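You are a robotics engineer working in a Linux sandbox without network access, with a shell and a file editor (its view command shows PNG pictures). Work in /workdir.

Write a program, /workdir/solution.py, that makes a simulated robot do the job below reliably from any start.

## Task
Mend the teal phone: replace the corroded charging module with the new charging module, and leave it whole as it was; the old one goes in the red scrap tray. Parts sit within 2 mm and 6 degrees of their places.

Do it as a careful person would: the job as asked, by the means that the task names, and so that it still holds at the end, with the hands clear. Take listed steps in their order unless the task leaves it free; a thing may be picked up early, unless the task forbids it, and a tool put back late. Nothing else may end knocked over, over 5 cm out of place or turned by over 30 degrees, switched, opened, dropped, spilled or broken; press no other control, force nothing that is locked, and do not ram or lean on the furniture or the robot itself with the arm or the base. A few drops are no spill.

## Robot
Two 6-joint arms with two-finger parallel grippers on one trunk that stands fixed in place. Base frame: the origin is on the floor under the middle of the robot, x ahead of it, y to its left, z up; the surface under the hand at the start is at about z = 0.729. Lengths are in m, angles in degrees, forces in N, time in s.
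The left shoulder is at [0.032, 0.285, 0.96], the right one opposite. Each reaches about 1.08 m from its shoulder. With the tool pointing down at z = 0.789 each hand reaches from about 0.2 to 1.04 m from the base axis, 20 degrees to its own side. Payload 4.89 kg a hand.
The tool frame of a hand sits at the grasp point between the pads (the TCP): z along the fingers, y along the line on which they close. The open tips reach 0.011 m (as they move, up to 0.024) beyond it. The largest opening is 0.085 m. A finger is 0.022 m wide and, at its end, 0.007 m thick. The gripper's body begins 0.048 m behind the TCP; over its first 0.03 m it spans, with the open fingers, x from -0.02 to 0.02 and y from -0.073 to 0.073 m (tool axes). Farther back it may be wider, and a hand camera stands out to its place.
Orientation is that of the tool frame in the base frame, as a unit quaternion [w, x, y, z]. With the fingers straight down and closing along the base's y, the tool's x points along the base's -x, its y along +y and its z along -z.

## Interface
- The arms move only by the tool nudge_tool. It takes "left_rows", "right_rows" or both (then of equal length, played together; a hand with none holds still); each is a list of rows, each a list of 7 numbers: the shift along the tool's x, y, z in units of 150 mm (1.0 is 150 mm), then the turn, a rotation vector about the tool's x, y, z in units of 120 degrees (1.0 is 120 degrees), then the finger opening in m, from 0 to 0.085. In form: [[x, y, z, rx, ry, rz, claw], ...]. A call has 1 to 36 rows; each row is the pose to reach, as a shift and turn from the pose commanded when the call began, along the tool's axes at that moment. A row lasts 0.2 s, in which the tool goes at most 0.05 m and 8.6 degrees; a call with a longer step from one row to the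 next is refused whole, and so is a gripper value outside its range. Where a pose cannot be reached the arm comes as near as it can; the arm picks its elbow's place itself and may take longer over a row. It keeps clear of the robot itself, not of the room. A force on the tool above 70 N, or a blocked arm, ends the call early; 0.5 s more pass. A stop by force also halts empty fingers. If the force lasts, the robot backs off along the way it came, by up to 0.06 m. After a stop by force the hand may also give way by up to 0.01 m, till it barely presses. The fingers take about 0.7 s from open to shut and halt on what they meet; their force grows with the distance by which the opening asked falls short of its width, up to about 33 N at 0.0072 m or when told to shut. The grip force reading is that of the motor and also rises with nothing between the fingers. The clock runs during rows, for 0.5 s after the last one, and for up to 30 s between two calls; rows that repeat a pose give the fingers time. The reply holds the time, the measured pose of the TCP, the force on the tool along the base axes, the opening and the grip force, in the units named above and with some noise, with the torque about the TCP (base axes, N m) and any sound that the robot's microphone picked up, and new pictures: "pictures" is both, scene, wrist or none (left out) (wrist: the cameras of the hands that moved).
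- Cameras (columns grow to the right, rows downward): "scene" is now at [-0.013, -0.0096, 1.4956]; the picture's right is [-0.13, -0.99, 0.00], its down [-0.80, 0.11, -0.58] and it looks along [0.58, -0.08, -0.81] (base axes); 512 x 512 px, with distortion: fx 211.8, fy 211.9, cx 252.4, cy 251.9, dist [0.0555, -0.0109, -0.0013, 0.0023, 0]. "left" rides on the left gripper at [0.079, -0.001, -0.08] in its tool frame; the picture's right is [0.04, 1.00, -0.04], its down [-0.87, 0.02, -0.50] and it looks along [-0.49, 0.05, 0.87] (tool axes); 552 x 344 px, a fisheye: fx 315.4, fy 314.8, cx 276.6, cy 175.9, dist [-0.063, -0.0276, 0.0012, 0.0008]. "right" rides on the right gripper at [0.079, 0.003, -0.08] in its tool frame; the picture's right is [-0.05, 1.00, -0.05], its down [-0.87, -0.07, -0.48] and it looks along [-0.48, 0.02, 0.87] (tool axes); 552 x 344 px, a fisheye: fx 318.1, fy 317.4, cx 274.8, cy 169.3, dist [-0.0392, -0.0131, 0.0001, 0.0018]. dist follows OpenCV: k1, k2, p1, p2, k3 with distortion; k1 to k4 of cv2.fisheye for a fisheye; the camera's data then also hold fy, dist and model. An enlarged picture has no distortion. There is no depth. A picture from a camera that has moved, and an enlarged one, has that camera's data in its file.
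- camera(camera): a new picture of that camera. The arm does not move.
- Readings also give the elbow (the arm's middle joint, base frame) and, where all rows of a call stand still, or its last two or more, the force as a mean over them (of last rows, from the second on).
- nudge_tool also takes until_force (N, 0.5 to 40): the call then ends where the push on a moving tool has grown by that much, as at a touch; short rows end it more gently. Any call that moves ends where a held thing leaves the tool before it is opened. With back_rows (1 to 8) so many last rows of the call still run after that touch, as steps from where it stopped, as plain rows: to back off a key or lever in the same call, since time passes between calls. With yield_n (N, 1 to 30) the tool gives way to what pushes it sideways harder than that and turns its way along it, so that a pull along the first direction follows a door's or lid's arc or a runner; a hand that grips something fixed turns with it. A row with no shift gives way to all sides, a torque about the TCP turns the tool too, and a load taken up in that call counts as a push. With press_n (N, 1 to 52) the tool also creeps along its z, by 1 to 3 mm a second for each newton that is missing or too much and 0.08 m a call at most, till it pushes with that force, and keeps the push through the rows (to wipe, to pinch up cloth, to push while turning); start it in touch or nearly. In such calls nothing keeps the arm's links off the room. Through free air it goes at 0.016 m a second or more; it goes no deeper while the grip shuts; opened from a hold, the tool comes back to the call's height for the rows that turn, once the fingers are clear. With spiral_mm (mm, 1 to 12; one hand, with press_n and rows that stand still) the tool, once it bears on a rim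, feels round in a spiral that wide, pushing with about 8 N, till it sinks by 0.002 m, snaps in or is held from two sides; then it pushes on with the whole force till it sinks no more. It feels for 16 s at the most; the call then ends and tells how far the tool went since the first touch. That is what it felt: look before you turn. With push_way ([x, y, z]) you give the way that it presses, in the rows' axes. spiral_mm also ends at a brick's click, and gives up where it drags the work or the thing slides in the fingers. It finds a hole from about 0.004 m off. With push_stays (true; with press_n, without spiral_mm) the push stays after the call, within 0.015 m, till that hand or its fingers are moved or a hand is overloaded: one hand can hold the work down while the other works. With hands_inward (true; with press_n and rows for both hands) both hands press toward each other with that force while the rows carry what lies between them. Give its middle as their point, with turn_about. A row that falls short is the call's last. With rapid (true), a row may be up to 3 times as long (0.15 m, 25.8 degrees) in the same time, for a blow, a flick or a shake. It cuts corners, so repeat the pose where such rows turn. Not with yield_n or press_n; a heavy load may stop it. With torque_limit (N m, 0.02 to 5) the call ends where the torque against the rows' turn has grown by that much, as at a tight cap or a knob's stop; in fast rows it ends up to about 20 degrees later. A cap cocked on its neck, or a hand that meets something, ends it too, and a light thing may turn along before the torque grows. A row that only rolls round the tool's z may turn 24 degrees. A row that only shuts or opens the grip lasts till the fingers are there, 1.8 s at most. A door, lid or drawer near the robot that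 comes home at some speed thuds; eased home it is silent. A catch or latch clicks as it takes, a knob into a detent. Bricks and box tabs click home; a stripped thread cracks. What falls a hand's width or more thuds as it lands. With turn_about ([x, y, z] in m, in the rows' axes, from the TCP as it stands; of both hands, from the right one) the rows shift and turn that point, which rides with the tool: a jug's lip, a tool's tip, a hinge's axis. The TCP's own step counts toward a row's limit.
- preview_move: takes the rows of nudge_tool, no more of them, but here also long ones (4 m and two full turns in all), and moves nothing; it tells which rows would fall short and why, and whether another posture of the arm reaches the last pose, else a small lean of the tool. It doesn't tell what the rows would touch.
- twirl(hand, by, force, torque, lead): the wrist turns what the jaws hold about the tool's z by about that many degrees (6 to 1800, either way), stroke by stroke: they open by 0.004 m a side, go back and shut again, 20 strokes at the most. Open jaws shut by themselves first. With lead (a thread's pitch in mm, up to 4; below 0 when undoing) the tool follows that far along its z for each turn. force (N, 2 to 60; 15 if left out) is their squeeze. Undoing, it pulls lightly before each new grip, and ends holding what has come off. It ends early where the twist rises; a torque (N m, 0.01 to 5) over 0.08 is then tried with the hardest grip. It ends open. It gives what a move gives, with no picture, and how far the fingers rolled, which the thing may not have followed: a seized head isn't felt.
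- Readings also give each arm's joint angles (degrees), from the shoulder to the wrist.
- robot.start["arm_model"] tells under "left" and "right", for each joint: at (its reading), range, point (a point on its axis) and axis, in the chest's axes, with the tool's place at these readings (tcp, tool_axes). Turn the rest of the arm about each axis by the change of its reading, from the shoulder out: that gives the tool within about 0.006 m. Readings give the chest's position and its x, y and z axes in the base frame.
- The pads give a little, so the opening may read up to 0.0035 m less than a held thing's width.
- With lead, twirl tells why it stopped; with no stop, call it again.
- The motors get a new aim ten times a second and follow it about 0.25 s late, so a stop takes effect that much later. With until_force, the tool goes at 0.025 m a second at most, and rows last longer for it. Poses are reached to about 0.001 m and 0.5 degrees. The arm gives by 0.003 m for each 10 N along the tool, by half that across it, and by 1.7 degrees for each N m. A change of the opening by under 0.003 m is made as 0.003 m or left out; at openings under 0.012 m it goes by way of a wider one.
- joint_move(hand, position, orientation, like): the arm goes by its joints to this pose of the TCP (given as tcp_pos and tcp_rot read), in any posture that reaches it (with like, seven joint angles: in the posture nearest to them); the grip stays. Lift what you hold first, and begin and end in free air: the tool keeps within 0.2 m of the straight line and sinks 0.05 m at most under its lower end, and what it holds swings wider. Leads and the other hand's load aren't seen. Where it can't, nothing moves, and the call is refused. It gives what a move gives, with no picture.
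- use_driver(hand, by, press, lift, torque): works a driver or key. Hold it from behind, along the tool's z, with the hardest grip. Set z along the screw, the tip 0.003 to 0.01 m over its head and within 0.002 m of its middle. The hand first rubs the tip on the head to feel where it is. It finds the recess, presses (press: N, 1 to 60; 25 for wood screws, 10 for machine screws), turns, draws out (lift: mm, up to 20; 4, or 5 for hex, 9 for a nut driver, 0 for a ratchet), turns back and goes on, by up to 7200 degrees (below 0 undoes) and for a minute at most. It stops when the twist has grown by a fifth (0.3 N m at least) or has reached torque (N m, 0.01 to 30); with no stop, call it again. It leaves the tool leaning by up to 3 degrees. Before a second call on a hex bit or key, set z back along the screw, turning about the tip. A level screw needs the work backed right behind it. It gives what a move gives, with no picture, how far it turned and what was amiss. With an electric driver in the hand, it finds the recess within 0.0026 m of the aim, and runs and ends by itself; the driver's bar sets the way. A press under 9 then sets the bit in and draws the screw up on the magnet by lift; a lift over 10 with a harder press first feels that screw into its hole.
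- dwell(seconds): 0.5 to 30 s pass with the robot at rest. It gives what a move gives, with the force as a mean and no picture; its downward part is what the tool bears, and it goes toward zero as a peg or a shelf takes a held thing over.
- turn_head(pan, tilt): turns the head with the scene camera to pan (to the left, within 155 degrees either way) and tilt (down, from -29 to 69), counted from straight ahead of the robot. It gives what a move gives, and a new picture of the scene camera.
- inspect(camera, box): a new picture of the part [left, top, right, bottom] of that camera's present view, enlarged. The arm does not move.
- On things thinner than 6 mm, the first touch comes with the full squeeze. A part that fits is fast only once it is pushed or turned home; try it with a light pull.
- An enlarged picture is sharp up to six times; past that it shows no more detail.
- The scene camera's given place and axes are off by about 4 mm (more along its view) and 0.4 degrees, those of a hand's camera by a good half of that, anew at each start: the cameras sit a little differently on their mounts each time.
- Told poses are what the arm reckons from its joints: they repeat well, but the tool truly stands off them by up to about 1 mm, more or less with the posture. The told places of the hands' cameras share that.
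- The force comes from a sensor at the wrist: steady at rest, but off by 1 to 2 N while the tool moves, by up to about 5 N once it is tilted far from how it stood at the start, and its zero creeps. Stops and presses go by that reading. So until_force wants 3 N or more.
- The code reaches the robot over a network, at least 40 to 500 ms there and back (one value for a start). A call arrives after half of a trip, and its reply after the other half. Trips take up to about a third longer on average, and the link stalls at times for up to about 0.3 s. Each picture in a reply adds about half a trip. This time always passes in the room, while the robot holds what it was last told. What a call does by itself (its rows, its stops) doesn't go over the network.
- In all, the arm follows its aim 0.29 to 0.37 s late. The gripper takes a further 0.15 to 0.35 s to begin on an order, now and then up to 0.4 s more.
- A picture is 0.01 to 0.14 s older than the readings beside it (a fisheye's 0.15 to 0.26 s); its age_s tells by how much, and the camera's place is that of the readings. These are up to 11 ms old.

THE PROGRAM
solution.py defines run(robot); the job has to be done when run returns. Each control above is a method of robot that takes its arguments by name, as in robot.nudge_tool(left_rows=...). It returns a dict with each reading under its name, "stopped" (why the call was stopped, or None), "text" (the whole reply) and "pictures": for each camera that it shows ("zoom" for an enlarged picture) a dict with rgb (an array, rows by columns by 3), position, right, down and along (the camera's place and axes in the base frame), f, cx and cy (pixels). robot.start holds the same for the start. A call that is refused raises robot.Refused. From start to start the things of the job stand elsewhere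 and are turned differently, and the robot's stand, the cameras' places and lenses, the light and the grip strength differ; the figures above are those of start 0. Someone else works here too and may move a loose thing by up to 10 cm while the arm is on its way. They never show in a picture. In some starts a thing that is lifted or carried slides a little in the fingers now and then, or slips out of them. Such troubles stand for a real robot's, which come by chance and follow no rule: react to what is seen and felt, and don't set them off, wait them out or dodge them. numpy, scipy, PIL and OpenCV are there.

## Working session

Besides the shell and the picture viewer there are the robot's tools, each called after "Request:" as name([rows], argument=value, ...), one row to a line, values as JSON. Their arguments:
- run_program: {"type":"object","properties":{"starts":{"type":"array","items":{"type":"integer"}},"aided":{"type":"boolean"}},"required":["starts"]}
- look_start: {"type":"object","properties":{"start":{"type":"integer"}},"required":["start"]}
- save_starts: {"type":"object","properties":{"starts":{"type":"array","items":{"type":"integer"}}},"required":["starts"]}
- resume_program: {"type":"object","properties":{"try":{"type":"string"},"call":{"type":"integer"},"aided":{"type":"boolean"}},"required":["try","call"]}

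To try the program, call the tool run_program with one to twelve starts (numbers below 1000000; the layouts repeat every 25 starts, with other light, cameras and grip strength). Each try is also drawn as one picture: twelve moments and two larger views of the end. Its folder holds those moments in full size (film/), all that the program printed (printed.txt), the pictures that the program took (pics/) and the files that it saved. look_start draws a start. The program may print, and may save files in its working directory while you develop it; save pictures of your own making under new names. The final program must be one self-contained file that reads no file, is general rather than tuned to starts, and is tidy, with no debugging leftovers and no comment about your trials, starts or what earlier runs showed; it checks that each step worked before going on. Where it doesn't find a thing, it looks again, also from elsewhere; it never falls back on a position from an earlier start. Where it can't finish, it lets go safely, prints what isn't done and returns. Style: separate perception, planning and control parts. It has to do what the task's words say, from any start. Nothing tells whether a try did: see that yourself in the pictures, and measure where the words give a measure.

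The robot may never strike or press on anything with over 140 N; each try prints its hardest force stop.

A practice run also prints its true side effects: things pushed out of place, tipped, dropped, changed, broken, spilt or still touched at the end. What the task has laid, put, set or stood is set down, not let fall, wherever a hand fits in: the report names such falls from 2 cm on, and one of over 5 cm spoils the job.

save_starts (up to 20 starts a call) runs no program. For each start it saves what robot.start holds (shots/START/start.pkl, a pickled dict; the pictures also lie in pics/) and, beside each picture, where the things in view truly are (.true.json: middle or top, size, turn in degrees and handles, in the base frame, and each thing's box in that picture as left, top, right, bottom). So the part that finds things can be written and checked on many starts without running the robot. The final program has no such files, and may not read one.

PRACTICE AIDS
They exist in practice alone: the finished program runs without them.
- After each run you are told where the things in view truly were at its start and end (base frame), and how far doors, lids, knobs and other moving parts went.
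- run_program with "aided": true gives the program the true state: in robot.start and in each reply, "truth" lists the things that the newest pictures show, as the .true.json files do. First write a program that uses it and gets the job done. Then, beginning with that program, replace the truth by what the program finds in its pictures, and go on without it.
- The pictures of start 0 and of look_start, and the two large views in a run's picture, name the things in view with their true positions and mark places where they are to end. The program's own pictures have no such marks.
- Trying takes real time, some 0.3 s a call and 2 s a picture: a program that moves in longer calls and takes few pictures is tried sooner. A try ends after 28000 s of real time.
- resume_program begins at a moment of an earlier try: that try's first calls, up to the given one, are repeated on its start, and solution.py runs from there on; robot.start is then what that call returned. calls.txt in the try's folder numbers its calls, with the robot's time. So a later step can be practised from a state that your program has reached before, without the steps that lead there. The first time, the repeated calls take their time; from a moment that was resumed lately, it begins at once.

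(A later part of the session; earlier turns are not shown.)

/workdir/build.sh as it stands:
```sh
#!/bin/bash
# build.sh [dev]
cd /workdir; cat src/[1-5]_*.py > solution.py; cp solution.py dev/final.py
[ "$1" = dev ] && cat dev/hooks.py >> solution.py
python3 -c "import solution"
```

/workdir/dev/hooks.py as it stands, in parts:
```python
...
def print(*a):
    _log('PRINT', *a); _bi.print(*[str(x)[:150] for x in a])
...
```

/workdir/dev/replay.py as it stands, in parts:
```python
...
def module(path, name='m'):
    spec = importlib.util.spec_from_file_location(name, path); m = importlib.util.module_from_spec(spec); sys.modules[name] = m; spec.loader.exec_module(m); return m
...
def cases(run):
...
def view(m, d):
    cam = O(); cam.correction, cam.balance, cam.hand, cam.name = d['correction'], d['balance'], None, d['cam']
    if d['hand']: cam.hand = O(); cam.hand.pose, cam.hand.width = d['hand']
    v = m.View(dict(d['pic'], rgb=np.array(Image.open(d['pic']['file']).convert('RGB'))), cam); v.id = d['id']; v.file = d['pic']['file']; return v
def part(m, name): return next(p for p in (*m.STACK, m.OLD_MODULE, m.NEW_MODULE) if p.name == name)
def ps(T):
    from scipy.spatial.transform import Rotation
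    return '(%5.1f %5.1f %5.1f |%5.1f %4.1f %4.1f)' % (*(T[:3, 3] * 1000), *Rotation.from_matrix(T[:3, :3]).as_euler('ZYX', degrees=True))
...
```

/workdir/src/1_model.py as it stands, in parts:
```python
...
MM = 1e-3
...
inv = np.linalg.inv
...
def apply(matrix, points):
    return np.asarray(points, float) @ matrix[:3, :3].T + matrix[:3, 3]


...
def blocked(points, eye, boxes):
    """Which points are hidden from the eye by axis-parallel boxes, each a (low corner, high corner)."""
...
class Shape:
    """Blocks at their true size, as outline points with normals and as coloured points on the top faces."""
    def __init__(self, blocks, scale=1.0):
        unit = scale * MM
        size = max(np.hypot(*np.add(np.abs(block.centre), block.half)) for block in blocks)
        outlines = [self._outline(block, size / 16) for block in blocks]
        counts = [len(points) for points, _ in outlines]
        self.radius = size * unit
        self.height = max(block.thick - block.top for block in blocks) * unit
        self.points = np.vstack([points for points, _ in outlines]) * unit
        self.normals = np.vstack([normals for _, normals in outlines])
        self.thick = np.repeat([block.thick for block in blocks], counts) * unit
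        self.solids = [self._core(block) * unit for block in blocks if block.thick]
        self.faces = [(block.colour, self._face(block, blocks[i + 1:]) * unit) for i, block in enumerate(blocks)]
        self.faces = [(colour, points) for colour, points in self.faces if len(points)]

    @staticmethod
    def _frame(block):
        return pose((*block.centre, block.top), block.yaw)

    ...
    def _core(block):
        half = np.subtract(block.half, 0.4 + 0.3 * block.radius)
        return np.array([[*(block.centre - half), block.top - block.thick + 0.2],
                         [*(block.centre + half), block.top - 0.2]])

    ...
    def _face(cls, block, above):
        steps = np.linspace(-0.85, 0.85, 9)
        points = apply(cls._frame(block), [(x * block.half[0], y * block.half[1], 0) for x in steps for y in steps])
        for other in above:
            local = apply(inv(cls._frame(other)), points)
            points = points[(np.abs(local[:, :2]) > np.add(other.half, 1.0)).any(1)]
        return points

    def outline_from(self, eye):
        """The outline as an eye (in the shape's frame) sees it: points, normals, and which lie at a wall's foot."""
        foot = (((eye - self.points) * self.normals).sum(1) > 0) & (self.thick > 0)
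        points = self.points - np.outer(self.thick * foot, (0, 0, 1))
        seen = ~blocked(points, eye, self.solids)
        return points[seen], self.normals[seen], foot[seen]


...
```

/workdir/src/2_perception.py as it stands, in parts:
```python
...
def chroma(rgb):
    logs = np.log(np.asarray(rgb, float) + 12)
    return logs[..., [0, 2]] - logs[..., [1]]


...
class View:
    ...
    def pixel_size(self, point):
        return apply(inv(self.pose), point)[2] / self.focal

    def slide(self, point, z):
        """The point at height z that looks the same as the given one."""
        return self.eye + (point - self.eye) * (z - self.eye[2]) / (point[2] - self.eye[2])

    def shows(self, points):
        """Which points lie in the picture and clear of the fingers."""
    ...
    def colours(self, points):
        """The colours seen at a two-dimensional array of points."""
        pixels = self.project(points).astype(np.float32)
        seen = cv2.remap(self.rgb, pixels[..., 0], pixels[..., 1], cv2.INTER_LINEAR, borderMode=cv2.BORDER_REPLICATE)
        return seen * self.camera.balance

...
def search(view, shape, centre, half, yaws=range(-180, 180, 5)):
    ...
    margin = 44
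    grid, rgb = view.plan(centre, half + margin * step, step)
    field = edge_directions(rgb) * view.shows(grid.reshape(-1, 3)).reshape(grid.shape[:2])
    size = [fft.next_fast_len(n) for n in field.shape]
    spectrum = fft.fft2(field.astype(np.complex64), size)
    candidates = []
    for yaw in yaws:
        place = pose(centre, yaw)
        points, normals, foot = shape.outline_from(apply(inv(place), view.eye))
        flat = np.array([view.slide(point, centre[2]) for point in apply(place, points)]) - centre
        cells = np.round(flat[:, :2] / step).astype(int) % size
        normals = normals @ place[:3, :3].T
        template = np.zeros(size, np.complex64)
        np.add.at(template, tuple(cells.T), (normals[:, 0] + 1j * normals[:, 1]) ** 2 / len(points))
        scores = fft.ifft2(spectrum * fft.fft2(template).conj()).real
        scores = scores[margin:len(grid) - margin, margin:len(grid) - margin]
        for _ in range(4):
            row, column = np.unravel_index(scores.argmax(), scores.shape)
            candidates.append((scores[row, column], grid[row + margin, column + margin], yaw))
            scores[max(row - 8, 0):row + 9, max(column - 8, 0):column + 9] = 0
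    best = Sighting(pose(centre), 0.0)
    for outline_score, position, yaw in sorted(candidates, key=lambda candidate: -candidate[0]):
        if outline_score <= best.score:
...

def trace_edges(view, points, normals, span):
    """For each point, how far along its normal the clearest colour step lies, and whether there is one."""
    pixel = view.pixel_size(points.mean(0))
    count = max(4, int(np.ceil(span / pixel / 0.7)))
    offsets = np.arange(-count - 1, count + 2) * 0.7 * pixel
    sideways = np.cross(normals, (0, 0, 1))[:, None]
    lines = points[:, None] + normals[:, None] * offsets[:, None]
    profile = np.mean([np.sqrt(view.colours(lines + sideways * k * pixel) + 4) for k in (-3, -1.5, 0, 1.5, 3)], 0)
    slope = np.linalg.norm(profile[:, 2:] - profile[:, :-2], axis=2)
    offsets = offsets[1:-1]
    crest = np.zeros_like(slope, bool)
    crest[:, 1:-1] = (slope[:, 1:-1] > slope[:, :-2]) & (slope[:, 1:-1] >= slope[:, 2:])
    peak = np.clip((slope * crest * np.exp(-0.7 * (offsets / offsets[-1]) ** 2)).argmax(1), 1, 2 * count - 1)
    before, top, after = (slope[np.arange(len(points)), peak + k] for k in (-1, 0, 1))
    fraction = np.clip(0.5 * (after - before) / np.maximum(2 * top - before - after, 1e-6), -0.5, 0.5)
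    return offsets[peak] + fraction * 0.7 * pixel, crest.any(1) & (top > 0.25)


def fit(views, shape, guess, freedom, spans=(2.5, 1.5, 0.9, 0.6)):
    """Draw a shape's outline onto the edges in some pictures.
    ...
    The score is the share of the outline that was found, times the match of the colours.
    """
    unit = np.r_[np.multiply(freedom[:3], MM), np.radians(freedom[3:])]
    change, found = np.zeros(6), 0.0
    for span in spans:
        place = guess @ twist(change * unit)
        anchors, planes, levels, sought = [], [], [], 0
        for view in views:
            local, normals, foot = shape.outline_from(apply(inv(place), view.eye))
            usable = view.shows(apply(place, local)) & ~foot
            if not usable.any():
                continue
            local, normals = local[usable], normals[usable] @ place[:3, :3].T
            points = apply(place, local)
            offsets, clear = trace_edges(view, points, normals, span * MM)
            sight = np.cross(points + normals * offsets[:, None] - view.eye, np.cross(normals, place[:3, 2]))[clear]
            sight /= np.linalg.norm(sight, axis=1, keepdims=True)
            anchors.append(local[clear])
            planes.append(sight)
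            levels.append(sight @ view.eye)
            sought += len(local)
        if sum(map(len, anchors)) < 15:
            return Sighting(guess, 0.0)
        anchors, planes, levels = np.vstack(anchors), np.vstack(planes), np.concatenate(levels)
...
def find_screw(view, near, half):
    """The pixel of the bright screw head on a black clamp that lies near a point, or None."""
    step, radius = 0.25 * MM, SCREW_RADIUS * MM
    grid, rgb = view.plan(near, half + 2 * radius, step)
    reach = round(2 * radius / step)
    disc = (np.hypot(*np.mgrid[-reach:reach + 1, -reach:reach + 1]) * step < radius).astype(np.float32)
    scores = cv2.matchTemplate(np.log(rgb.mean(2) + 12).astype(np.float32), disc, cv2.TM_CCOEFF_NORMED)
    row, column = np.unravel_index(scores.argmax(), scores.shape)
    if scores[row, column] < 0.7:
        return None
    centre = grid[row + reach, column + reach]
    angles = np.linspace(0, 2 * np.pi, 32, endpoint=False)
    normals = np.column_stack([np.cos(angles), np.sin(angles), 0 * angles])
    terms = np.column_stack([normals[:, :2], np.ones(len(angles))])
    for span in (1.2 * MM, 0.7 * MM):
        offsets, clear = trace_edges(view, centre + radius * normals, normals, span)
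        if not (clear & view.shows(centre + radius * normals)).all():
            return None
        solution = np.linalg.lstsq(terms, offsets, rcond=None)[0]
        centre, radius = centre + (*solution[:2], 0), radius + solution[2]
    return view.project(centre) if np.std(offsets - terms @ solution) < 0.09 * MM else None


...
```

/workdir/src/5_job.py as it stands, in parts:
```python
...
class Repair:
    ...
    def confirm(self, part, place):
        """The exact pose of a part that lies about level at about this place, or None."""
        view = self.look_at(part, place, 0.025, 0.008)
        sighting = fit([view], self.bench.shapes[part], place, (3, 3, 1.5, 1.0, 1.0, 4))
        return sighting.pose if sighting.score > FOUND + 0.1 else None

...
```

View /tmp/o.png

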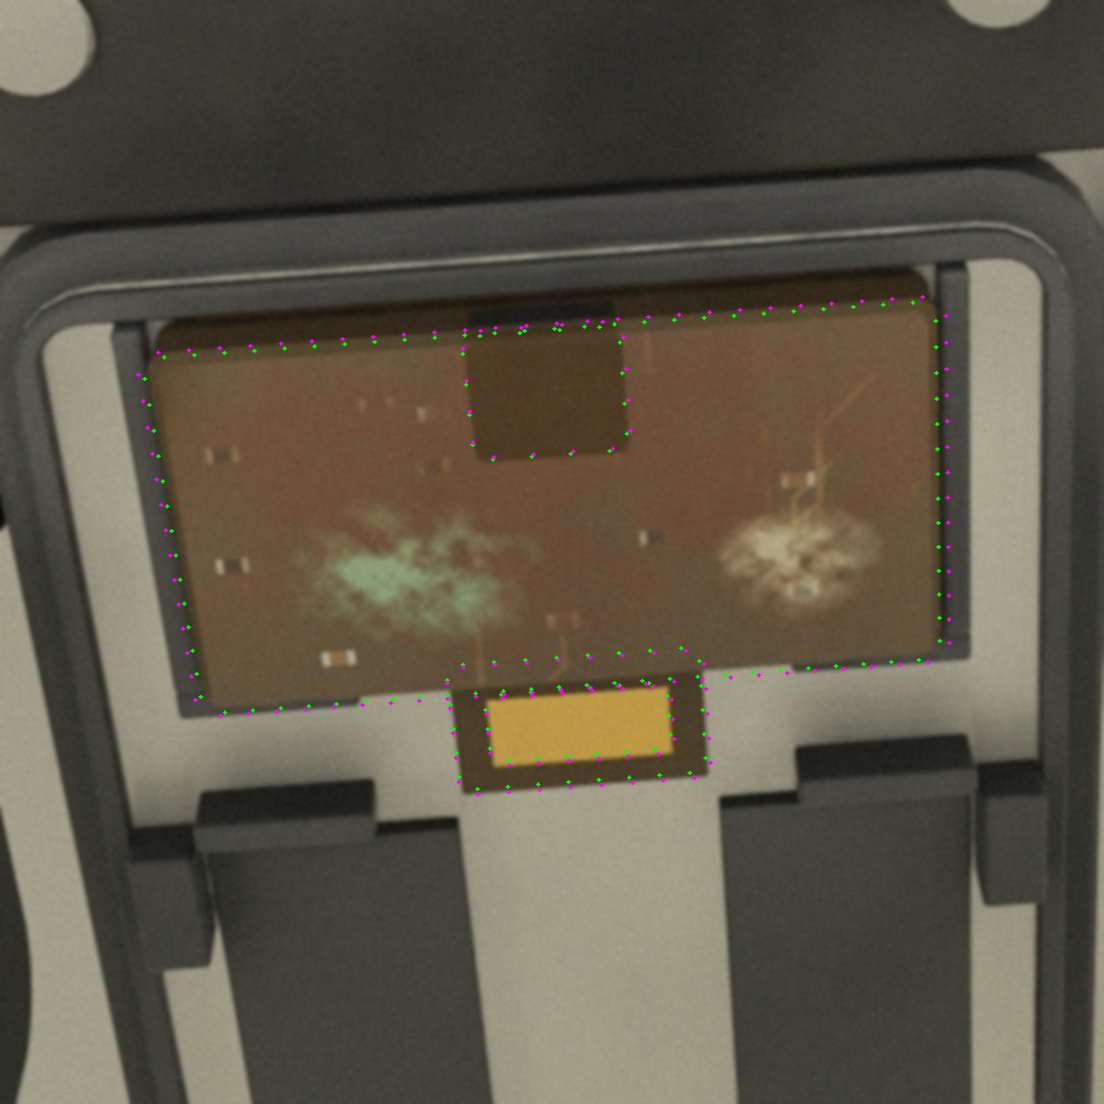

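```bash
cd /workdir && python3 - <<'EOF'
import re
p='src/1_model.py'; s=open(p).read()
s=s.replace('''        self.thick = np.repeat([block.thick for block in blocks], counts) * unit
        self.solids = [self._core(block) * unit for block in blocks if block.thick]
        self.faces = [(block.colour, self._face(block, blocks[i + 1:]) * unit) for i, block in enumerate(blocks)]
        self.faces = [(colour, points) for colour, points in self.faces if len(points)]
''','''        self.owners = np.repeat(range(len(blocks)), counts)
        self.thick = np.repeat([block.thick for block in blocks], counts) * unit
        self.solids = [self._core(block) * unit for block in blocks if block.thick]
        self.faces = [(block.colour, self._face(block, blocks[i + 1:]) * unit) for i, block in enumerate(blocks)]
''')
s=s.replace('''            local = apply(inv(cls._frame(other)), points)
            points = points[(np.abs(local[:, :2]) > np.add(other.half, 1.0)).any(1)]
        return points
''','''            bare = (np.abs(apply(inv(cls._frame(other)), points)[:, :2]) > np.add(other.half, 1.0)).any(1)
            points = points[bare] if bare.any() else points
        return points
''')
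s=s.replace('''        """The outline as an eye (in the shape's frame) sees it: points, normals, and which lie at a wall's foot."""
        foot = (((eye - self.points) * self.normals).sum(1) > 0) & (self.thick > 0)
        points = self.points - np.outer(self.thick * foot, (0, 0, 1))
        seen = ~blocked(points, eye, self.solids)
        return points[seen], self.normals[seen], foot[seen]
''','''        """The outline points for an eye in the shape's frame, which of them it sees and which lie at a wall's foot."""
        foot = (((eye - self.points) * self.normals).sum(1) > 0) & (self.thick > 0)
        points = self.points - np.outer(self.thick * foot, (0, 0, 1))
        return points, ~blocked(points, eye, self.solids), foot
''')
open(p,'w').write(s)
p='src/2_perception.py'; s=open(p).read()
s=s.replace('''        points, normals, foot = shape.outline_from(apply(inv(place), view.eye))
        flat = np.array([view.slide(point, centre[2]) for point in apply(place, points)]) - centre
        cells = np.round(flat[:, :2] / step).astype(int) % size
        normals = normals @ place[:3, :3].T
        template = np.zeros(size, np.complex64)
        np.add.at(template, tuple(cells.T), (normals[:, 0] + 1j * normals[:, 1]) ** 2 / len(points))
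''','''        points, seen, _ = shape.outline_from(apply(inv(place), view.eye))
        flat = np.array([view.slide(point, centre[2]) for point in apply(place, points[seen])]) - centre
        cells = np.round(flat[:, :2] / step).astype(int) % size
        normals = shape.normals[seen] @ place[:3, :3].T
        template = np.zeros(size, np.complex64)
        np.add.at(template, tuple(cells.T), (normals[:, 0] + 1j * normals[:, 1]) ** 2 / len(normals))
''')
s=s.replace('''def trace_edges(view, points, normals, span):
    """For each point, how far along its normal the clearest colour step lies, and whether there is one."""
    pixel = view.pixel_size(points.mean(0))
    count = max(4, int(np.ceil(span / pixel / 0.7)))
    offsets = np.arange(-count - 1, count + 2) * 0.7 * pixel
    sideways = np.cross(normals, (0, 0, 1))[:, None]
    lines = points[:, None] + normals[:, None] * offsets[:, None]
    profile = np.mean([np.sqrt(view.colours(lines + sideways * k * pixel) + 4) for k in (-3, -1.5, 0, 1.5, 3)], 0)
    slope = np.linalg.norm(profile[:, 2:] - profile[:, :-2], axis=2)
    offsets = offsets[1:-1]
    crest = np.zeros_like(slope, bool)
    crest[:, 1:-1] = (slope[:, 1:-1] > slope[:, :-2]) & (slope[:, 1:-1] >= slope[:, 2:])
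    peak = np.clip((slope * crest * np.exp(-0.7 * (offsets / offsets[-1]) ** 2)).argmax(1), 1, 2 * count - 1)
    before, top, after = (slope[np.arange(len(points)), peak + k] for k in (-1, 0, 1))
    fraction = np.clip(0.5 * (after - before) / np.maximum(2 * top - before - after, 1e-6), -0.5, 0.5)
    return offsets[peak] + fraction * 0.7 * pixel, crest.any(1) & (top > 0.25)
''','''def resemblance(first, second):
    """From 0 to 1, how well two colours of one picture pass for the same surface."""
    shade = np.log((first.mean(-1) + 12) / (second.mean(-1) + 12))
    return np.exp(-0.5 * (np.sum((chroma(first) - chroma(second)) ** 2, -1) / 0.18 ** 2 + shade ** 2 / 0.35 ** 2))


def trace_edges(view, points, normals, span, inside):
    """For each point, how far along its normal a face of the inside colour ends, and whether it clearly does."""
    step, flank = 0.7 * view.pixel_size(points.mean(0)), 5
    count = max(4, int(np.ceil(span / step)))
    offsets = np.arange(-count - flank, count + flank + 1) * step
    sideways = np.cross(normals, (0, 0, 1))[:, None]
    lines = points[:, None] + normals[:, None] * offsets[:, None]
    profile = np.mean([view.colours(lines + sideways * k * step) for k in (-4, -2, 0, 2, 4)], 0)
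    slope = 2 * np.linalg.norm(np.gradient(np.sqrt(profile + 4), axis=1), axis=2)[:, flank:-flank]
    within = resemblance(profile, inside[:, None])
    ends = 0.1 + within[:, :-2 * flank] * (1 - 0.6 * within[:, 2 * flank:])
    offsets = offsets[flank:-flank]
    crest = np.zeros_like(slope, bool)
    crest[:, 1:-1] = (slope[:, 1:-1] > slope[:, :-2]) & (slope[:, 1:-1] >= slope[:, 2:])
    merit = crest * slope ** 2 / (slope ** 2 + 0.5 ** 2) * ends * np.exp(-0.7 * (offsets / offsets[-1]) ** 2)
    peak = np.clip(merit.argmax(1), 1, 2 * count - 1)
    before, top, after = (slope[np.arange(len(points)), peak + k] for k in (-1, 0, 1))
    fraction = np.clip(0.5 * (after - before) / np.maximum(2 * top - before - after, 1e-6), -0.5, 0.5)
    return offsets[peak] + fraction * step, crest.any(1) & (top > 0.25)
''')
s=s.replace('''            local, normals, foot = shape.outline_from(apply(inv(place), view.eye))
            usable = view.shows(apply(place, local)) & ~foot
            if not usable.any():
                continue
            local, normals = local[usable], normals[usable] @ place[:3, :3].T
            points = apply(place, local)
            offsets, clear = trace_edges(view, points, normals, span * MM)
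''','''            local, seen, foot = shape.outline_from(apply(inv(place), view.eye))
            usable = seen & view.shows(apply(place, local)) & ~foot
            if not usable.any():
                continue
            local, normals = local[usable], shape.normals[usable] @ place[:3, :3].T
            points = apply(place, local)
            faces = np.array([np.median(view.colours(apply(place, face)[None])[0], 0) for _, face in shape.faces])
            offsets, clear = trace_edges(view, points, normals, span * MM, faces[shape.owners[usable]])
''')
s=s.replace('''trace_edges(view, centre + radius * normals, normals, span)''','''trace_edges(view, centre + radius * normals, normals, span, view.colours([[centre]])[0])''')
open(p,'w').write(s)
EOF
./build.sh dev
cat > dev/refit.py <<'EOF'
"""refit.py runs... : redo the recorded fits with the current source"""
import sys; sys.path.insert(0,'/workdir/dev')
from replay import *
m=module('/workdir/dev/final.py')
for run in sys.argv[1:]:
  for c in cases(run):
    if c['kind']!='fit' or not c['part']: continue
    vs=[view(m,d) for d in c['views']]; p=part(m,c['part']); sh=m.Shape(p.blocks,c['scale'])
    r=m.fit(vs,sh,*c['args'],**c['kw']); g=m.inv(c['args'][0])
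    print(c['run'][:3],[v.id for v in vs],'%-9s'%c['part'][:9],'%-10s'%c['callers'][0],'old %.2f'%c['score'],ps(g@c['pose']),'new %.2f'%r.score,ps(g@r.pose))
EOF
python3 dev/refit.py runs/012_start0
```

```text
012 [8] back cove confirm    old 0.91 (  0.0  -0.1  -0.5 |  0.0  0.2  0.2) new 0.91 (  0.0  -0.1  -0.5 |  0.0  0.3  0.2)
012 [9] back cove check_grip old 0.81 ( -0.0   0.0  -0.2 | -0.1  0.5  0.0) new 0.81 ( -0.0   0.0  -0.2 | -0.1  0.5  0.0)
012 [10] battery   confirm    old 0.84 (  0.1  -0.1  -0.1 | -0.0 -0.3  0.1) new 0.84 (  0.1  -0.1  -0.1 | -0.0 -0.3  0.1)
012 [11] battery   check_grip old 0.81 (  0.1   0.7  -0.4 | -0.0 -0.5 -0.0) new 0.81 (  0.1   0.7  -0.4 | -0.0 -0.5 -0.0)
012 [12] speaker b confirm    old 0.88 (  0.1  -0.1  -0.9 |  0.4  1.2 -0.0) new 0.86 (  0.1  -0.1  -1.0 |  0.2  1.4  0.1)
012 [13] speaker b check_grip old 0.84 (  0.5   0.1   0.2 | -0.1  2.1  0.2) new 0.82 (  0.6   0.0  -0.0 | -0.3  2.1  0.1)
012 [14] link stri confirm    old 0.89 ( -0.4   0.3   0.0 | -0.1 -0.1 -0.3) new 0.95 ( -0.4   0.3  -0.1 | -0.1 -0.2 -0.1)
012 [15] link stri check_grip old 0.97 (  0.2   0.1   0.5 |  0.1  1.2 -0.1) new 0.96 (  0.2   0.1   0.5 |  0.1  1.2 -0.1)
012 [16] corroded  confirm    old 0.64 ( -1.6   0.2   2.5 | -0.0 -0.2 -0.0) new 0.89 (  0.2   0.1  -0.7 | -0.2 -1.5  0.8)
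012 [17] corroded  confirm    old 0.63 ( -2.9   0.4   4.4 | -0.1  1.4 -0.1) new 0.74 (  1.9  -0.2  -2.7 | -0.0 -0.5  0.1)
012 [18] corroded  confirm    old 0.79 ( -1.3   0.0   2.0 |  0.3  1.1  0.1) new 0.74 (  3.8  -0.5  -5.3 |  0.1 -0.9  0.2)
012 [19] corroded  confirm    old 0.80 ( -0.1  -0.1   0.3 | -0.0  0.4  0.1) new 0.65 (  3.0  -0.3  -4.4 | -0.7 -1.3  0.5)
012 [20] corroded  confirm    old 0.80 ( -0.1  -0.0   0.1 |  0.1  0.1  0.1) new 0.63 (  3.7  -0.3  -5.1 | -0.4 -1.2  0.2)
012 [21] corroded  confirm    old 0.82 (  0.0   0.0  -0.1 |  0.0  0.0  0.1) new 0.71 (  3.7  -0.1  -5.0 | -0.4 -0.9  0.1)
```

```bash
cd /workdir && python3 - <<'EOF'
p='src/5_job.py'; s=open(p).read()
s=s.replace("place, (3, 3, 1.5, 1.0, 1.0, 4))","place, (3, 3, 0.3, 0.4, 0.4, 4))")
open(p,'w').write(s)
EOF
./build.sh dev
```

```text
(no output)
```

Request:
run_program(starts=[0], aided=true)

```text
start 0: the program ran to its end; ended at 605 s after 359 calls; force stops 0; side effects: none; picture: runs/013_start0/film.png
truly, at the start (base frame, m): phone body middle [0.61, 0.039, 0.76], turned -108.0 degrees; charging module middle [0.57, -0.068, 0.746], turned -83.0 degrees; teal back cover middle [0.61, 0.039, 0.764], turned -108.0 degrees; scrap top [0.636, -0.201, 0.741], turned 148.0 degrees; red scrap tray middle [0.636, -0.201, 0.747], turned 148.0 degrees; phone holder middle [0.61, 0.039, 0.747], turned -108.0 degrees; port repair parts board middle [0.63, 0.058, 0.736], turned -91.0 degrees; port repair leaflet middle [0.898, 0.04, 0.862], turned -94.0 degrees
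truly, at the end (base frame, m): phone body middle [0.61, 0.039, 0.76], turned -108.0 degrees; charging module middle [0.564, 0.053, 0.761], turned -108.0 degrees; teal back cover middle [0.61, 0.039, 0.764], turned -108.0 degrees; corroded charging module middle [0.636, -0.203, 0.743], turned -35.0 degrees; scrap top [0.637, -0.201, 0.741], turned 148.0 degrees; red scrap tray middle [0.637, -0.201, 0.747], turned 148.0 degrees
Trying again: the speaker box did not go into its seat
Trying again: stopped in row 6 (right hand): the held thing left the tool; the commanded pose is now the measured one
Trying again: stopped in row 6 (right hand): the held thing left the tool; the commanded pose is now the measured one
Trying again: stopped in row 6 (right hand): the held thing left the tool; the commanded pose is now the measured one
Trying again: stopped in row 6 (right hand): the held thing left the tool; the commanded pose is now the measured one
Trying again: stopped in row 5 (right hand): the held thing left the tool; the commanded pose is now the measured one
Trying again: stopped in row 6 (right hand): the held thing left the tool; the commanded pose is now the measured one
Stopped: stopped in row 6 (right hand): the held thing left the tool; the commanded pose is now the measured one. Not done: fit the back cover.
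```

```bash
cd /workdir && awk '/== scrap/{f=1} f' runs/013_start0/log.txt | cut -c1-175 | head -150
```

```text
 67 133.4 == scrap corroded module
 68 137.5     mv   tip (-53.7 0.1 29.0 | -0.1 -0.1 0.1) err [ 0.81 -0.29  0.43] w 54.0/53.9 g 0 f [-0.3 -0.6  0.2] 
 69 137.5   fit corroded module [16] score 0.80 seat (0.5 -0.0 -0.1 | -0.0 -0.2 0.0) chg (0.5 -0.0 -0.1 | -0.0 -0.2 0.0) vs truth [ 0.63  0.36 -0.44] yaw 0.4 tilt 0
 69 137.5  -pick corroded module
 70 139.5     mv   tip (-52.6 0.5 9.3 | -0.1 -0.1 0.1) err [ 0.03 -0.58 -0.11] w 44.8/44.3 g 0 f [-0.6 -0.3  0.2] 
 71 141.4     mv F tip (-52.9 0.4 3.1 | -0.1 -0.1 0.0) err [ 0.33 -0.58 -0.31] w 44.8/44.3 g 1 f [ 0.1 -0.3  1.6] 
 72 143.1     mv   tip (-52.4 -0.1 3.5 | -0.1 -0.1 0.0) err [ 0.03  0.02 -1.21] w 41.6/36.9 g 19 f [-0.8 -0.9  2.7] 
 73 145.4     mv   tip (-52.7 -0.2 18.1 | -0.1 -0.1 0.0) err [0.33 0.02 0.19] w 41.6/36.9 g 19 f [-0.5 -0.4 -0.8] heard: pop 
 74 147.6     mv   tip (-52.4 -0.2 4.9 | -0.1 -0.1 0.0) err [-0.07  0.11 -0.2 ] w 41.6/36.9 g 19 f [ 0.3 -0.4  1.3] 
 75 149.3     mv   tip (-52.4 -0.2 5.9 | -0.1 -0.1 0.0) err [-0.07  0.11 -0.2 ] w 48.1/47.9 g 0 f [ 0.3 -0.4  0.4] 
 76 150.4     mv   tip (-52.7 -0.2 23.3 | -0.1 -0.1 0.0) err [0.23 0.01 0.11] w 48.1/47.9 g 0 f [ 0.1 -0.3 -0.6] 
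 77 152.3     mv   tip (-52.6 -0.1 30.7 | -0.1 -0.1 0.0) err [ 0.23 -0.08 -0.01] w 54.0/53.9 g 0 f [-0.3 -0.5 -0.6] 
 78 152.3   fit corroded module [17] score 0.66 seat (-0.4 0.4 1.1 | -0.0 -0.2 0.0) chg (-0.8 0.5 -0.2 | 0.0 -0.2 0.0) vs truth [-0.02  1.02 -0.2 ] yaw 0.4 tilt 0
 78 152.3  -pick corroded module
 79 154.3     mv   tip (-53.3 0.6 10.1 | -0.1 -0.1 0.0) err [ 0.08 -0.22  0.23] w 44.1/44.3 g 0 f [-0.2 -0.1  0.8] 
 80 156.2     mv F tip (-53.3 0.7 4.4 | -0.1 -0.1 0.0) err [-0.02 -0.32 -0.47] w 44.1/44.3 g 0 f [ 0.1 -0.1  0.2] 
 81 158.0     mv   tip (-53.2 0.3 4.2 | -0.1 -0.1 0.0) err [ 0.08  0.08 -0.67] w 41.6/36.9 g 18 f [-0.1 -1.   2.5] 
 82 160.3     mv   tip (-53.5 -0.0 19.4 | -0.1 -0.1 -0.1) err [0.38 0.28 0.13] w 41.6/36.9 g 19 f [ 0.2 -0.3 -0.5] 
 82 160.3  -carry
 83 164.2     mv   tip (103.0 -219.2 16.8 | 77.5 0.3 0.0) err [ 0.07 -0.06  0.32] w 41.6/36.9 g 19 f [-0.3  0.3 -0.5] 
 84 164.2   fit corroded module [18] score 0.92 seat (156.4 -217.4 12.4 | 77.6 -2.6 0.1) chg (1.9 -0.2 -1.3 | -0.0 -3.0 0.1) vs truth [ 0.61  1.4  -1.73] yaw 0.0 tilt 0
 85 164.2   tray 19 score 0.43 (634.3 -205.1 746.0 | -35.0 0.0 0.0) [[0.636, -0.201, 0.747], 148.0]
 85 164.2  -lower
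 86 166.2     mv   tip (96.1 -227.3 -7.9 | 72.4 2.9 -0.2) err [-0.11  0.11 -0.03] w 41.6/36.9 g 19 f [ 0.  -0.1  0.2] 
 87 168.5     mv F tip (95.8 -227.3 -14.4 | 72.4 2.9 -0.2) err [0.09 0.01 0.  ] w 41.6/36.9 g 19 f [ 0.5 -0.3  0.8] ): the force on the tool changed by as muc
 88 170.2     mv   tip (96.0 -227.3 -13.4 | 72.4 2.9 -0.2) err [-0.01  0.11  0.  ] w 48.1/47.9 g 0 f [ 0.5 -0.2  0.5] 
 89 171.7     mv   tip (95.7 -227.4 23.8 | 72.4 2.9 -0.2) err [ 0.29  0.11 -0.29] w 48.1/47.9 g 0 f [ 0.4 -0.1 -0.3] 
 90 173.4     mv   tip (96.4 -225.1 25.1 | 72.4 -0.2 0.0) err [ 0.02 -0.28 -0.69] w 54.0/53.9 g 0 f [ 0.  -0.8 -0.2] 
 91 173.4   fit corroded module [20] score 0.61 seat (148.8 -227.0 -19.1 | 72.3 -0.0 -0.1) chg (-1.7 0.1 -0.1 | -0.2 -0.1 0.0) vs truth [-0.19  0.22 -1.41] yaw -0.3 tilt 0
 91 173.4 == put_in new module
 92 176.7     mv   tip (72.6 -331.9 282.7 | 17.2 -0.1 0.1) err [ 0.8 -0.6  0. ] w 54.0/53.9 g 0 f [-0.2  0.  -0.3] 
 93 176.7   search new module 21 score 0.69 (566.1 -67.3 748.4 | 5.0 0.0 0.0)
 93 176.7  -seek new module
 94 182.0     mv   tip (-10.2 -114.6 84.8 | 0.2 -0.2 0.1) err [ 0.22 -0.13 -0.69] w 84.7/85.0 g 0 f [-0.2 -1.   0. ] 
 95 182.0   search new module 22 score 0.56 (571.5 -70.4 733.0 | 5.0 0.0 0.0)
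 95 182.0   search new module 22 score 0.73 (567.0 -68.7 744.4 | 5.0 0.0 0.0)
 95 182.0   search new module 22 score 0.67 (561.1 -66.7 757.2 | 5.0 0.0 0.0)
 95 182.0   search new module 22 score 0.49 (557.1 -64.5 767.3 | 5.0 0.0 0.0)
 95 182.0   fit new module [22] score 0.80 seat (43.2 -116.1 -17.6 | 25.0 -3.3 1.0) chg (-5.3 2.0 12.4 | 2.5 -3.3 1.0) vs truth [ 0.62 -0.24 -2.63] yaw 0.5 tilt 0
 95 182.0   fit new module [22] score 0.90 seat (42.1 -116.0 -15.3 | 25.0 -3.0 1.1) chg (-1.9 0.5 3.2 | 2.4 -3.0 1.1) vs truth [-0.42  0.29 -0.41] yaw 0.4 tilt 0
 95 182.0   fit new module [22] score 0.88 seat (41.3 -115.9 -13.9 | 25.1 -3.4 1.7) chg (3.0 -1.6 -8.2 | 2.5 -3.4 1.7) vs truth [-1.14  0.57  1.05] yaw 0.5 tilt 0
 95 182.0   fit new module [22] score 0.88 seat (41.0 -115.9 -13.2 | 25.1 -3.6 2.0) chg (6.5 -4.1 -17.6 | 2.6 -3.6 2.0) vs truth [-1.48  0.69  1.77] yaw 0.6 tilt 0
 96 186.3     mv   tip (-11.6 -116.8 24.7 | 24.8 0.1 0.0) err [ 0.07  0.07 -0.29] w 54.0/53.9 g 0 f [ 0.3 -0.4  0.2] 
 97 186.3   fit new module [22, 23] score 0.85 seat (42.0 -116.2 -15.2 | 24.8 -4.7 0.6) chg (-0.2 -0.1 0.1 | -0.2 -1.7 -0.5) vs truth [-0.51  0.1  -0.18] yaw 0.2 tilt 0
 97 186.3  -pick new module
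 98 188.3     mv   tip (-11.3 -116.0 -5.1 | 24.8 -4.7 0.4) err [ 0.03 -0.43 -0.21] w 48.8/48.9 g 0 f [ 0.5 -0.7  0.2] 
 99 190.2     mv F tip (-11.2 -116.0 -11.3 | 24.8 -4.7 0.4) err [ 0.44 -0.3  -0.39] w 48.8/48.9 g 0 f [-0.1 -0.5  0.5] 
100 191.9     mv   tip (-11.0 -115.9 -12.3 | 24.8 -4.8 0.3) err [ 0.44 -0.3  -0.49] w 41.6/36.9 g 19 f [ 0.  -0.4  0.7] 
101 193.6     mv   tip (-11.0 -115.9 -4.6 | 24.8 -4.8 0.4) err [ 0.34 -0.3  -0.19] w 41.6/36.9 g 19 f [-0.2 -0.2 -0.7] 
101 193.6  -carry
102 196.1     mv   tip (-53.9 1.0 16.8 | 0.2 -0.2 -0.4) err [ 0.47 -1.04  0.16] w 41.6/36.9 g 19 f [-0.3 -0.5 -0.2] 
103 196.1   fit new module [24] score 0.85 seat (0.7 1.0 12.7 | 0.3 1.3 -0.2) chg (1.4 0.2 -1.2 | 0.2 1.4 -0.1) vs truth [ 1.09  0.34 -1.72] yaw -0.2 tilt 5
103 196.1  -lower
104 197.6     mv   tip (-54.5 0.7 11.4 | -0.2 -1.5 0.0) err [-0.19 -0.48 -0.14] w 41.6/36.9 g 19 f [ 0.2 -0.3  0.3] 
105 200.1     mv F tip (-53.9 0.3 4.3 | -0.2 -1.5 0.0) err [-0.69  0.02  0.  ] w 41.6/36.9 g 19 f [ 0.4 -1.4  1. ] d): the force on the tool changed by as mu
106 201.8     mv   tip (-54.9 -0.0 5.6 | -0.2 -1.5 0.0) err [ 0.41  0.02 -0.2 ] w 48.1/47.9 g 0 f [ 0.3 -0.3  0.3] 
107 202.9     mv   tip (-54.0 0.2 23.4 | -0.2 -1.5 0.0) err [-0.49  0.12  0.11] w 48.1/47.9 g 0 f [ 0.3 -0.1 -0.9] 
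108 204.8     mv   tip (-52.5 0.4 29.7 | -0.2 0.1 -0.0) err [ 0.2  -0.31 -0.04] w 54.0/53.9 g 0 f [ 0.2 -0.1 -0.9] 
109 204.8   fit new module [25] score 0.81 seat (0.4 0.1 0.5 | -0.4 -0.3 0.3) chg (-0.3 -0.2 0.3 | -0.3 -0.3 0.0) vs truth [ 0.62  0.45 -0.75] yaw -0.0 tilt 0
109 204.8  -press_home new module
110 207.6     mv   tip (-53.3 0.3 11.8 | -0.2 0.1 -0.0) err [ 0.31 -0.39  0.09] w 19.9/20.0 g 0 f [ 0.6 -0.7  0.1] 
111 209.7     mv F tip (-53.1 0.3 7.3 | -0.2 0.1 -0.0) err [ 0.11 -0.39  0.  ] w 19.9/20.0 g 0 f [ 0.2 -0.3  0.8] ): the force on the tool changed by as muc
112 210.8     mv   tip (-53.0 0.5 7.2 | -0.2 0.0 0.1) err [ 0.01 -0.49 -1.9 ] w 19.9/20.0 g 0 f [-0.2 -0.6  4.4] 
113 212.1     mv   tip (-52.6 0.5 7.1 | -0.2 0.0 0.2) err [-0.45 -0.34 -3.8 ] w 19.9/20.0 g 0 f [-1.   0.3  8.6] 
114 213.4     mv   tip (-52.6 0.6 7.0 | -0.2 -0.1 0.1) err [-0.63 -0.45 -5.7 ] w 20.3/20.0 g 0 f [-0.5 -2.1 12.6] 
115 214.7     mv   tip (-52.6 0.7 6.9 | -0.2 -0.1 0.2) err [-0.74 -0.72 -7.6 ] w 19.9/20.0 g 1 f [-1.4 -0.7 16.8] 
116 216.0     mv   tip (-52.9 0.7 5.9 | -0.2 -0.1 0.2) err [-0.68 -0.88 -8.6 ] w 20.3/20.0 g 1 f [-2.6 -1.7 19.5] heard: snap 
117 217.7     mv   tip (-52.9 0.4 7.2 | -0.2 0.1 -0.0) err [-0.09 -0.39  0.1 ] w 19.9/20.0 g 0 f [ 0.2 -0.3  0. ] 
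118 218.8     mv   tip (-53.0 0.6 9.2 | -0.2 0.1 -0.0) err [-0.09 -0.59 -0.31] w 19.9/20.0 g 0 f [ 0.4  0.1 -0.2] 
119 220.6     mv F tip (-53.1 0.5 6.3 | -0.2 0.1 -0.0) err [ 0.01 -0.49  0.  ] w 19.9/20.0 g 0 f [ 0.2 -0.1  1.1] ): the force on the tool changed by as muc
120 221.5     mv   tip (-53.0 0.3 20.1 | -0.2 0.1 -0.0) err [ 0.01 -0.29  0.51] w 19.9/20.0 g 0 f [ 0.4 -0.2 -0.1] 
120 221.5 == put_in link strip
121 225.0     mv   tip (-202.0 -210.9 20.5 | 0.3 0.0 -0.0) err [ 0.01 -0.22  0.51] w 27.2/26.7 g 0 f [ 0.4 -0.2 -0.3] 
122 225.0   fit link strip [26] score 0.95 seat (-232.7 -211.4 -30.2 | 0.0 -0.3 -0.0) chg (-0.3 -0.1 0.2 | -0.2 -0.1 -0.1) vs truth [ 0.11 -0.08 -1.03] yaw 0.4 tilt 0
122 225.0  -pick link strip
123 227.2     mv   tip (-202.3 -210.8 -17.9 | 0.3 0.1 -0.0) err [-0.12 -0.55  0.02] w 22.0/21.7 g 0 f [ 0.5 -0.6  0.1] 
124 229.1     mv F tip (-202.1 -210.7 -25.3 | 0.3 0.1 -0.0) err [-0.32 -0.55  0.22] w 22.0/21.7 g 0 f [ 0.  -0.2  0.4] 
125 230.8     mv   tip (-202.2 -210.6 -25.5 | 0.3 0.1 -0.0) err [-0.32 -0.65  0.12] w 14.8/9.7 g 18 f [ 0.3 -0.1  0.2] 
126 232.6     mv   tip (-202.3 -210.7 -17.6 | 0.3 0.1 -0.0) err [-0.12 -0.65  0.22] w 14.8/9.7 g 19 f [ 0.  -0.3 -0.3] 
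126 232.6  -carry
127 237.1     mv   tip (30.2 0.8 18.6 | 0.3 0.1 -0.0) err [ 0.24 -0.22  0.29] w 14.8/9.7 g 19 f [ 0.2 -0.6  0. ] 
128 237.1   fit link strip [27] score 0.87 seat (-0.3 0.5 15.2 | 0.7 1.3 0.0) chg (-0.0 0.4 1.3 | 0.7 1.3 0.0) vs truth [ 0.48 -0.29  0.36] yaw 0.1 tilt 0
128 237.1  -lower
129 238.5     mv   tip (30.7 0.3 11.1 | -0.2 -1.0 -0.2) err [-0.26 -0.29  0.2 ] w 14.8/9.7 g 19 f [ 0.  -0.5  0.1] 
130 241.0     mv F tip (30.9 0.3 5.1 | -0.2 -1.0 -0.2) err [-0.46 -0.29  0.  ] w 14.8/9.7 g 18 f [-0.3 -0.6  1. ] d): the force on the tool changed by as mu
131 242.7     mv   tip (30.8 0.3 5.3 | -0.2 -1.0 -0.2) err [-0.36 -0.29  0.  ] w 20.7/20.7 g 0 f [ 0.3 -0.7  0.1] 
132 243.8     mv   tip (30.4 0.1 20.5 | -0.2 -1.1 -0.1) err [ 0.14 -0.19  0.11] w 20.7/20.7 g 0 f [ 0.4 -0.3 -0.9] 
133 245.8     mv   tip (31.0 0.4 31.6 | 0.3 0.1 -0.0) err [-0.21  0.02 -0.31] w 26.8/26.7 g 0 f [ 0.1 -0.2 -0.1] 
134 245.8   fit link strip [28] score 0.96 seat (-0.2 0.5 1.1 | 0.0 0.4 -0.1) chg (-0.5 0.2 -0.0 | -0.0 0.2 0.0) vs truth [ 0.66  0.62 -0.75] yaw -0.5 tilt 0
134 245.8  -press_home link strip
135 250.8     mv   tip (-0.3 0.6 15.1 | 90.0 -0.0 -0.0) err [-0.47 -0.48 -0.14] w 62.9/63.1 g 0 f [ 0.4 -0.5  0.3] 
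136 253.0     mv F tip (-0.6 0.4 10.4 | 90.0 -0.0 -0.0) err [-0.17 -0.38  0.  ] w 62.9/63.1 g 0 f [ 0.4 -0.5  0.7] ): the force on the tool changed by as muc
137 254.1     mv   tip (-0.5 0.5 10.2 | 90.0 -0.0 -0.0) err [-0.27 -0.48 -1.8 ] w 62.9/63.1 g 0 f [-0.2 -0.6  4. ] 
138 255.4     mv   tip (-0.3 0.7 10.1 | 90.0 -0.2 0.0) err [-0.56 -0.5  -3.5 ] w 63.6/63.1 g 2 f [-1.1 -1.4  7.8] 
139 256.8     mv   tip (-0.2 0.6 10.1 | 90.0 -0.2 -0.1) err [-0.78 -0.53 -5.5 ] w 63.6/63.1 g 2 f [ 0.3 -0.2  9.6] 
140 258.1     mv   tip (-0.6 0.3 9.1 | 90.0 -0.1 -0.1) err [-0.4  -0.39 -6.4 ] w 64.0/63.1 g 4 f [-1.2 -2.4 12.4] heard: snap 
141 259.6     mv   tip (-0.5 0.5 9.8 | 90.0 -0.0 -0.0) err [-0.27 -0.48  0.6 ] w 62.9/63.1 g 0 f [ 0.2 -0.4  0.1] 
142 260.7     mv   tip (-0.6 0.4 11.9 | 90.0 -0.0 -0.0) err [-0.17 -0.38  0.06] w 62.9/63.1 g 0 f [-0.1 -0.4 -0.4] 
143 262.4     mv F tip (-0.7 0.5 9.2 | 90.0 -0.0 -0.0) err [-0.07 -0.48  0.  ] w 62.9/63.1 g 0 f [ 0.  -0.6  0.6] ): the force on the tool changed by as muc
144 263.4     mv   tip (-0.6 0.2 26.3 | 90.0 -0.0 -0.0) err [-0.07 -0.18  0.21] w 62.9/63.1 g 0 f [ 0.  -0.5 -0.8] 
144 263.4 == put_in speaker box
145 267.1     mv   tip (-211.5 76.2 27.2 | 0.2 -0.0 -0.1) err [ 0.63 -0.49  0.11] w 65.9/65.3 g 0 f [ 0.8 -0.6  0. ] 
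146 267.1   fit speaker box [29] score 0.88 seat (-158.4 76.4 -30.2 | 0.6 0.3 0.1) chg (-0.5 0.4 -0.1 | 0.5 0.2 -0.1) vs truth [-0.03  0.64 -0.19] yaw 1.0 tilt 0
146 267.1  -pick speaker box
147 269.5     mv   tip (-211.6 76.1 -14.7 | 0.7 -0.0 -0.1) err [ 0.39  0.23 -0.3 ] w 60.8/60.3 g 0 f [ 0.1 -0.6  0. ] 
148 271.8     mv F tip (-211.5 76.2 -24.3 | 0.7 -0.0 -0.1) err [0.29 0.13 0.1 ] w 60.8/60.3 g 0 f [ 0.2 -0.5  0.2] 
149 273.5     mv   tip (-211.5 76.2 -25.9 | 0.7 -0.0 0.0) err [0.29 0.13 0.  ] w 53.2/48.3 g 19 f [ 0.  -0.5  0.5] 
150 275.2     mv   tip (-211.6 76.4 -18.0 | 0.7 -0.0 -0.1) err [ 0.29 -0.07  0.1 ] w 53.2/48.3 g 19 f [ 0.3 -0.5 -0.8] 
150 275.2  -carry
151 278.3     mv   tip (-53.0 -0.1 17.9 | 0.3 0.1 0.1) err [-0.19 -0.02  0.4 ] w 53.2/48.3 g 19 f [-0.1  0.  -0.9] 
152 278.3   fit speaker box [30] score 0.84 seat (0.9 -0.3 12.8 | -0.3 1.9 0.3) chg (0.8 -0.4 -0.8 | -0.6 1.7 0.2) vs truth [ 0.55 -0.59 -1.21] yaw 0.1 tilt 0
152 278.3  -lower
153 279.8     mv   tip (-53.8 0.6 12.3 | 0.8 -1.6 -0.1) err [-0.11 -0.43 -0.04] w 53.2/48.3 g 19 f [ 0.2 -0.4 -0.2] 
154 281.8     mv F tip (-53.4 0.5 7.2 | 0.8 -1.6 0.0) err [-0.41 -0.13  0.  ] w 53.2/48.3 g 19 f [ 0.8 -0.3 -0.2] ): the force on the tool changed by as muc
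155 283.5     mv   tip (-53.4 0.5 8.8 | 0.8 -1.6 0.0) err [-0.41 -0.13 -0.1 ] w 59.7/59.3 g 0 f [ 0.7 -0.2 -0.1] 
156 284.6     mv   tip (-54.0 0.3 25.8 | 0.8 -1.6 0.0) err [ 0.19 -0.13  0.01] w 59.7/59.3 g 0 f [ 0.1 -0.8 -0.9] 
157 286.5     mv   tip (-52.6 0.6 34.6 | 0.2 0.1 -0.0) err [-0.08 -0.36 -0.28] w 65.5/65.3 g 0 f [-0.1 -0.3 -0.8] 
158 286.5   fit speaker box [31] score 0.69 seat (-1.1 -0.1 1.8 | 2.5 0.2 0.3) chg (-1.5 -0.4 -0.3 | 2.4 0.1 0.1) vs truth [-1.2   0.19  0.83] yaw 1.9 tilt 0
158 286.5 PRINT Trying again: the speaker box did not go into its seat
158 286.5  -let_go
159 288.4     mv   tip (-52.6 0.6 36.4 | 0.2 0.1 -0.0) err [-0.08 -0.36 -0.18] w 71.6/71.5 g 0 f [ 0.  -0.2 -0.8] 
160 289.5     mv   tip (-52.7 0.7 55.9 | 0.2 0.1 -0.0) err [ 0.02 -0.46  0.32] w 71.6/71.5 g 0 f [ 0.2 -0.1 -0.6] 
160 289.5 == put_in speaker box
161 291.4     mv   tip (-54.8 0.1 33.5 | 2.4 0.1 -0.0) err [ 0.72 -0.52  0.52] w 65.5/65.3 g 0 f [ 0.3 -0.5 -0.1] 
162 291.4   fit speaker box [32] score 0.72 seat (-0.6 0.0 1.6 | 2.4 0.2 0.3) chg (0.6 0.1 -0.2 | -0.1 0.1 0.0) vs truth [-0.64  0.14  0.6 ] yaw 1.8 tilt 0
162 291.4  -pick speaker box
163 293.4     mv   tip (-53.8 0.3 16.6 | 2.4 0.1 -0.0) err [ 0.17 -0.39  0.19] w 60.8/60.3 g 0 f [ 0.1 -0.5  0.2] 
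164 295.7     mv F tip (-53.6 0.4 7.4 | 2.4 0.1 -0.0) err [-0.03 -0.39  0.19] w 60.8/60.3 g 0 f [ 0.1 -0.4 -0.2] 
165 297.4     mv   tip (-53.5 0.2 6.1 | 2.4 -0.0 0.0) err [-0.03 -0.19 -0.11] w 53.6/48.3 g 18 f [ 0.1 -0.5  0.1] 
166 299.1     mv   tip (-53.7 0.3 13.7 | 2.4 -0.0 0.0) err [ 0.17 -0.29  0.29] w 53.6/48.3 g 18 f [ 0.2 -0.6 -1.1] 
166 299.1  -carry
167 300.6     mv   tip (-52.9 0.5 18.3 | 0.2 -0.0 0.0) err [-0.05 -0.31  0.21] w 53.6/48.3 g 18 f [ 0.  -0.4 -0.6] 
168 300.6   fit speaker box [33] score 0.84 seat (0.5 0.3 12.6 | -0.3 2.3 0.3) chg (0.5 0.0 -1.2 | -0.5 2.3 0.3) vs truth [ 0.29  0.16 -0.35] yaw 0.1 tilt 0
168 300.6  -lower
169 302.1     mv   tip (-53.7 0.1 12.9 | 0.2 -2.1 -0.4) err [ 0.38 -0.11 -0.09] w 53.6/48.3 g 19 f [-0.3 -0.4 -0.6] 
170 304.5     mv F tip (-53.2 0.4 6.7 | 0.2 -2.1 -0.4) err [-0.12 -0.21  0.  ] w 53.6/48.3 g 18 f [ 0.  -0.6  0.8] ): the force on the tool changed by as muc
171 306.2     mv   tip (-53.3 0.4 8.1 | 0.7 -2.1 -0.4) err [-0.12 -0.21  0.  ] w 59.7/59.3 g 0 f [ 0.  -0.5 -0.2] 
172 307.4     mv   tip (-53.4 0.2 25.2 | 0.7 -2.1 -0.4) err [ 0.08 -0.11  0.61] w 59.7/59.3 g 0 f [ 0.3 -0.1 -1. ] 
173 309.2     mv   tip (-52.8 -0.5 32.8 | -0.4 0.1 0.1) err [0.13 0.71 0.47] w 65.5/65.3 g 0 f [-0.1 -0.2 -1. ] 
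174 309.2   fit speaker box [34] score 0.85 seat (-0.3 0.3 0.9 | 1.1 0.4 -0.0) chg (-0.3 0.1 -0.2 | 1.4 0.2 -0.0) vs truth [-0.33  0.29 -0.11] yaw 0.5 tilt 0
174 309.2  -press_home speaker box
175 312.2     mv   tip (-52.8 -0.3 16.1 | 0.2 0.1 0.1) err [0.01 0.31 0.4 ] w 32.5/32.0 g 0 f [ 0.1 -0.7  0. ] 
176 314.1     mv F tip (-52.7 -0.3 11.8 | 0.2 0.1 0.1) err [-0.09  0.41  0.  ] w 32.5/32.0 g 0 f [-0.2 -0.3  0.8] ): the force on the tool changed by as muc
177 315.2     mv   tip (-52.7 -0.3 11.7 | 0.1 0.1 0.1) err [-0.09  0.41 -1.9 ] w 32.5/32.0 g 0 f [-0.8 -0.7  4.2] 
178 316.5     mv   tip (-52.5 -0.2 11.6 | 0.1 0.0 0.1) err [-0.38  0.25 -3.7 ] w 32.9/32.0 g 0 f [-1.6 -1.4  8.5] 
179 317.8     mv   tip (-52.5 -0.1 11.4 | 0.1 -0.1 0.1) err [-0.59 -0.02 -5.5 ] w 33.3/32.0 g 2 f [-0.6 -2.  12.2] 
180 320.0     mv   tip (-52.6 -0.1 10.3 | 0.2 -0.2 0.3) err [-0.45 -0.27 -6.4 ] w 32.9/32.0 g 1 f [-3.  -0.6 13.4] heard: snap 
181 321.5     mv   tip (-52.7 0.4 11.6 | 0.2 -0.1 0.2) err [-0.19 -0.29  0.2 ] w 31.9/32.0 g 0 f [ 0.3 -0.6 -0.6] 
182 322.6     mv   tip (-52.9 0.2 13.5 | 0.2 -0.1 0.2) err [ 0.01 -0.09  0.  ] w 31.9/32.0 g 0 f [ 0.1 -0.8 -0.5] 
183 324.4     mv F tip (-52.4 0.4 10.8 | 0.2 -0.1 0.1) err [-0.49 -0.19  0.  ] w 31.9/32.0 g 0 f [ 0.1 -0.4  0.1] ): the force on the tool changed by as muc
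```

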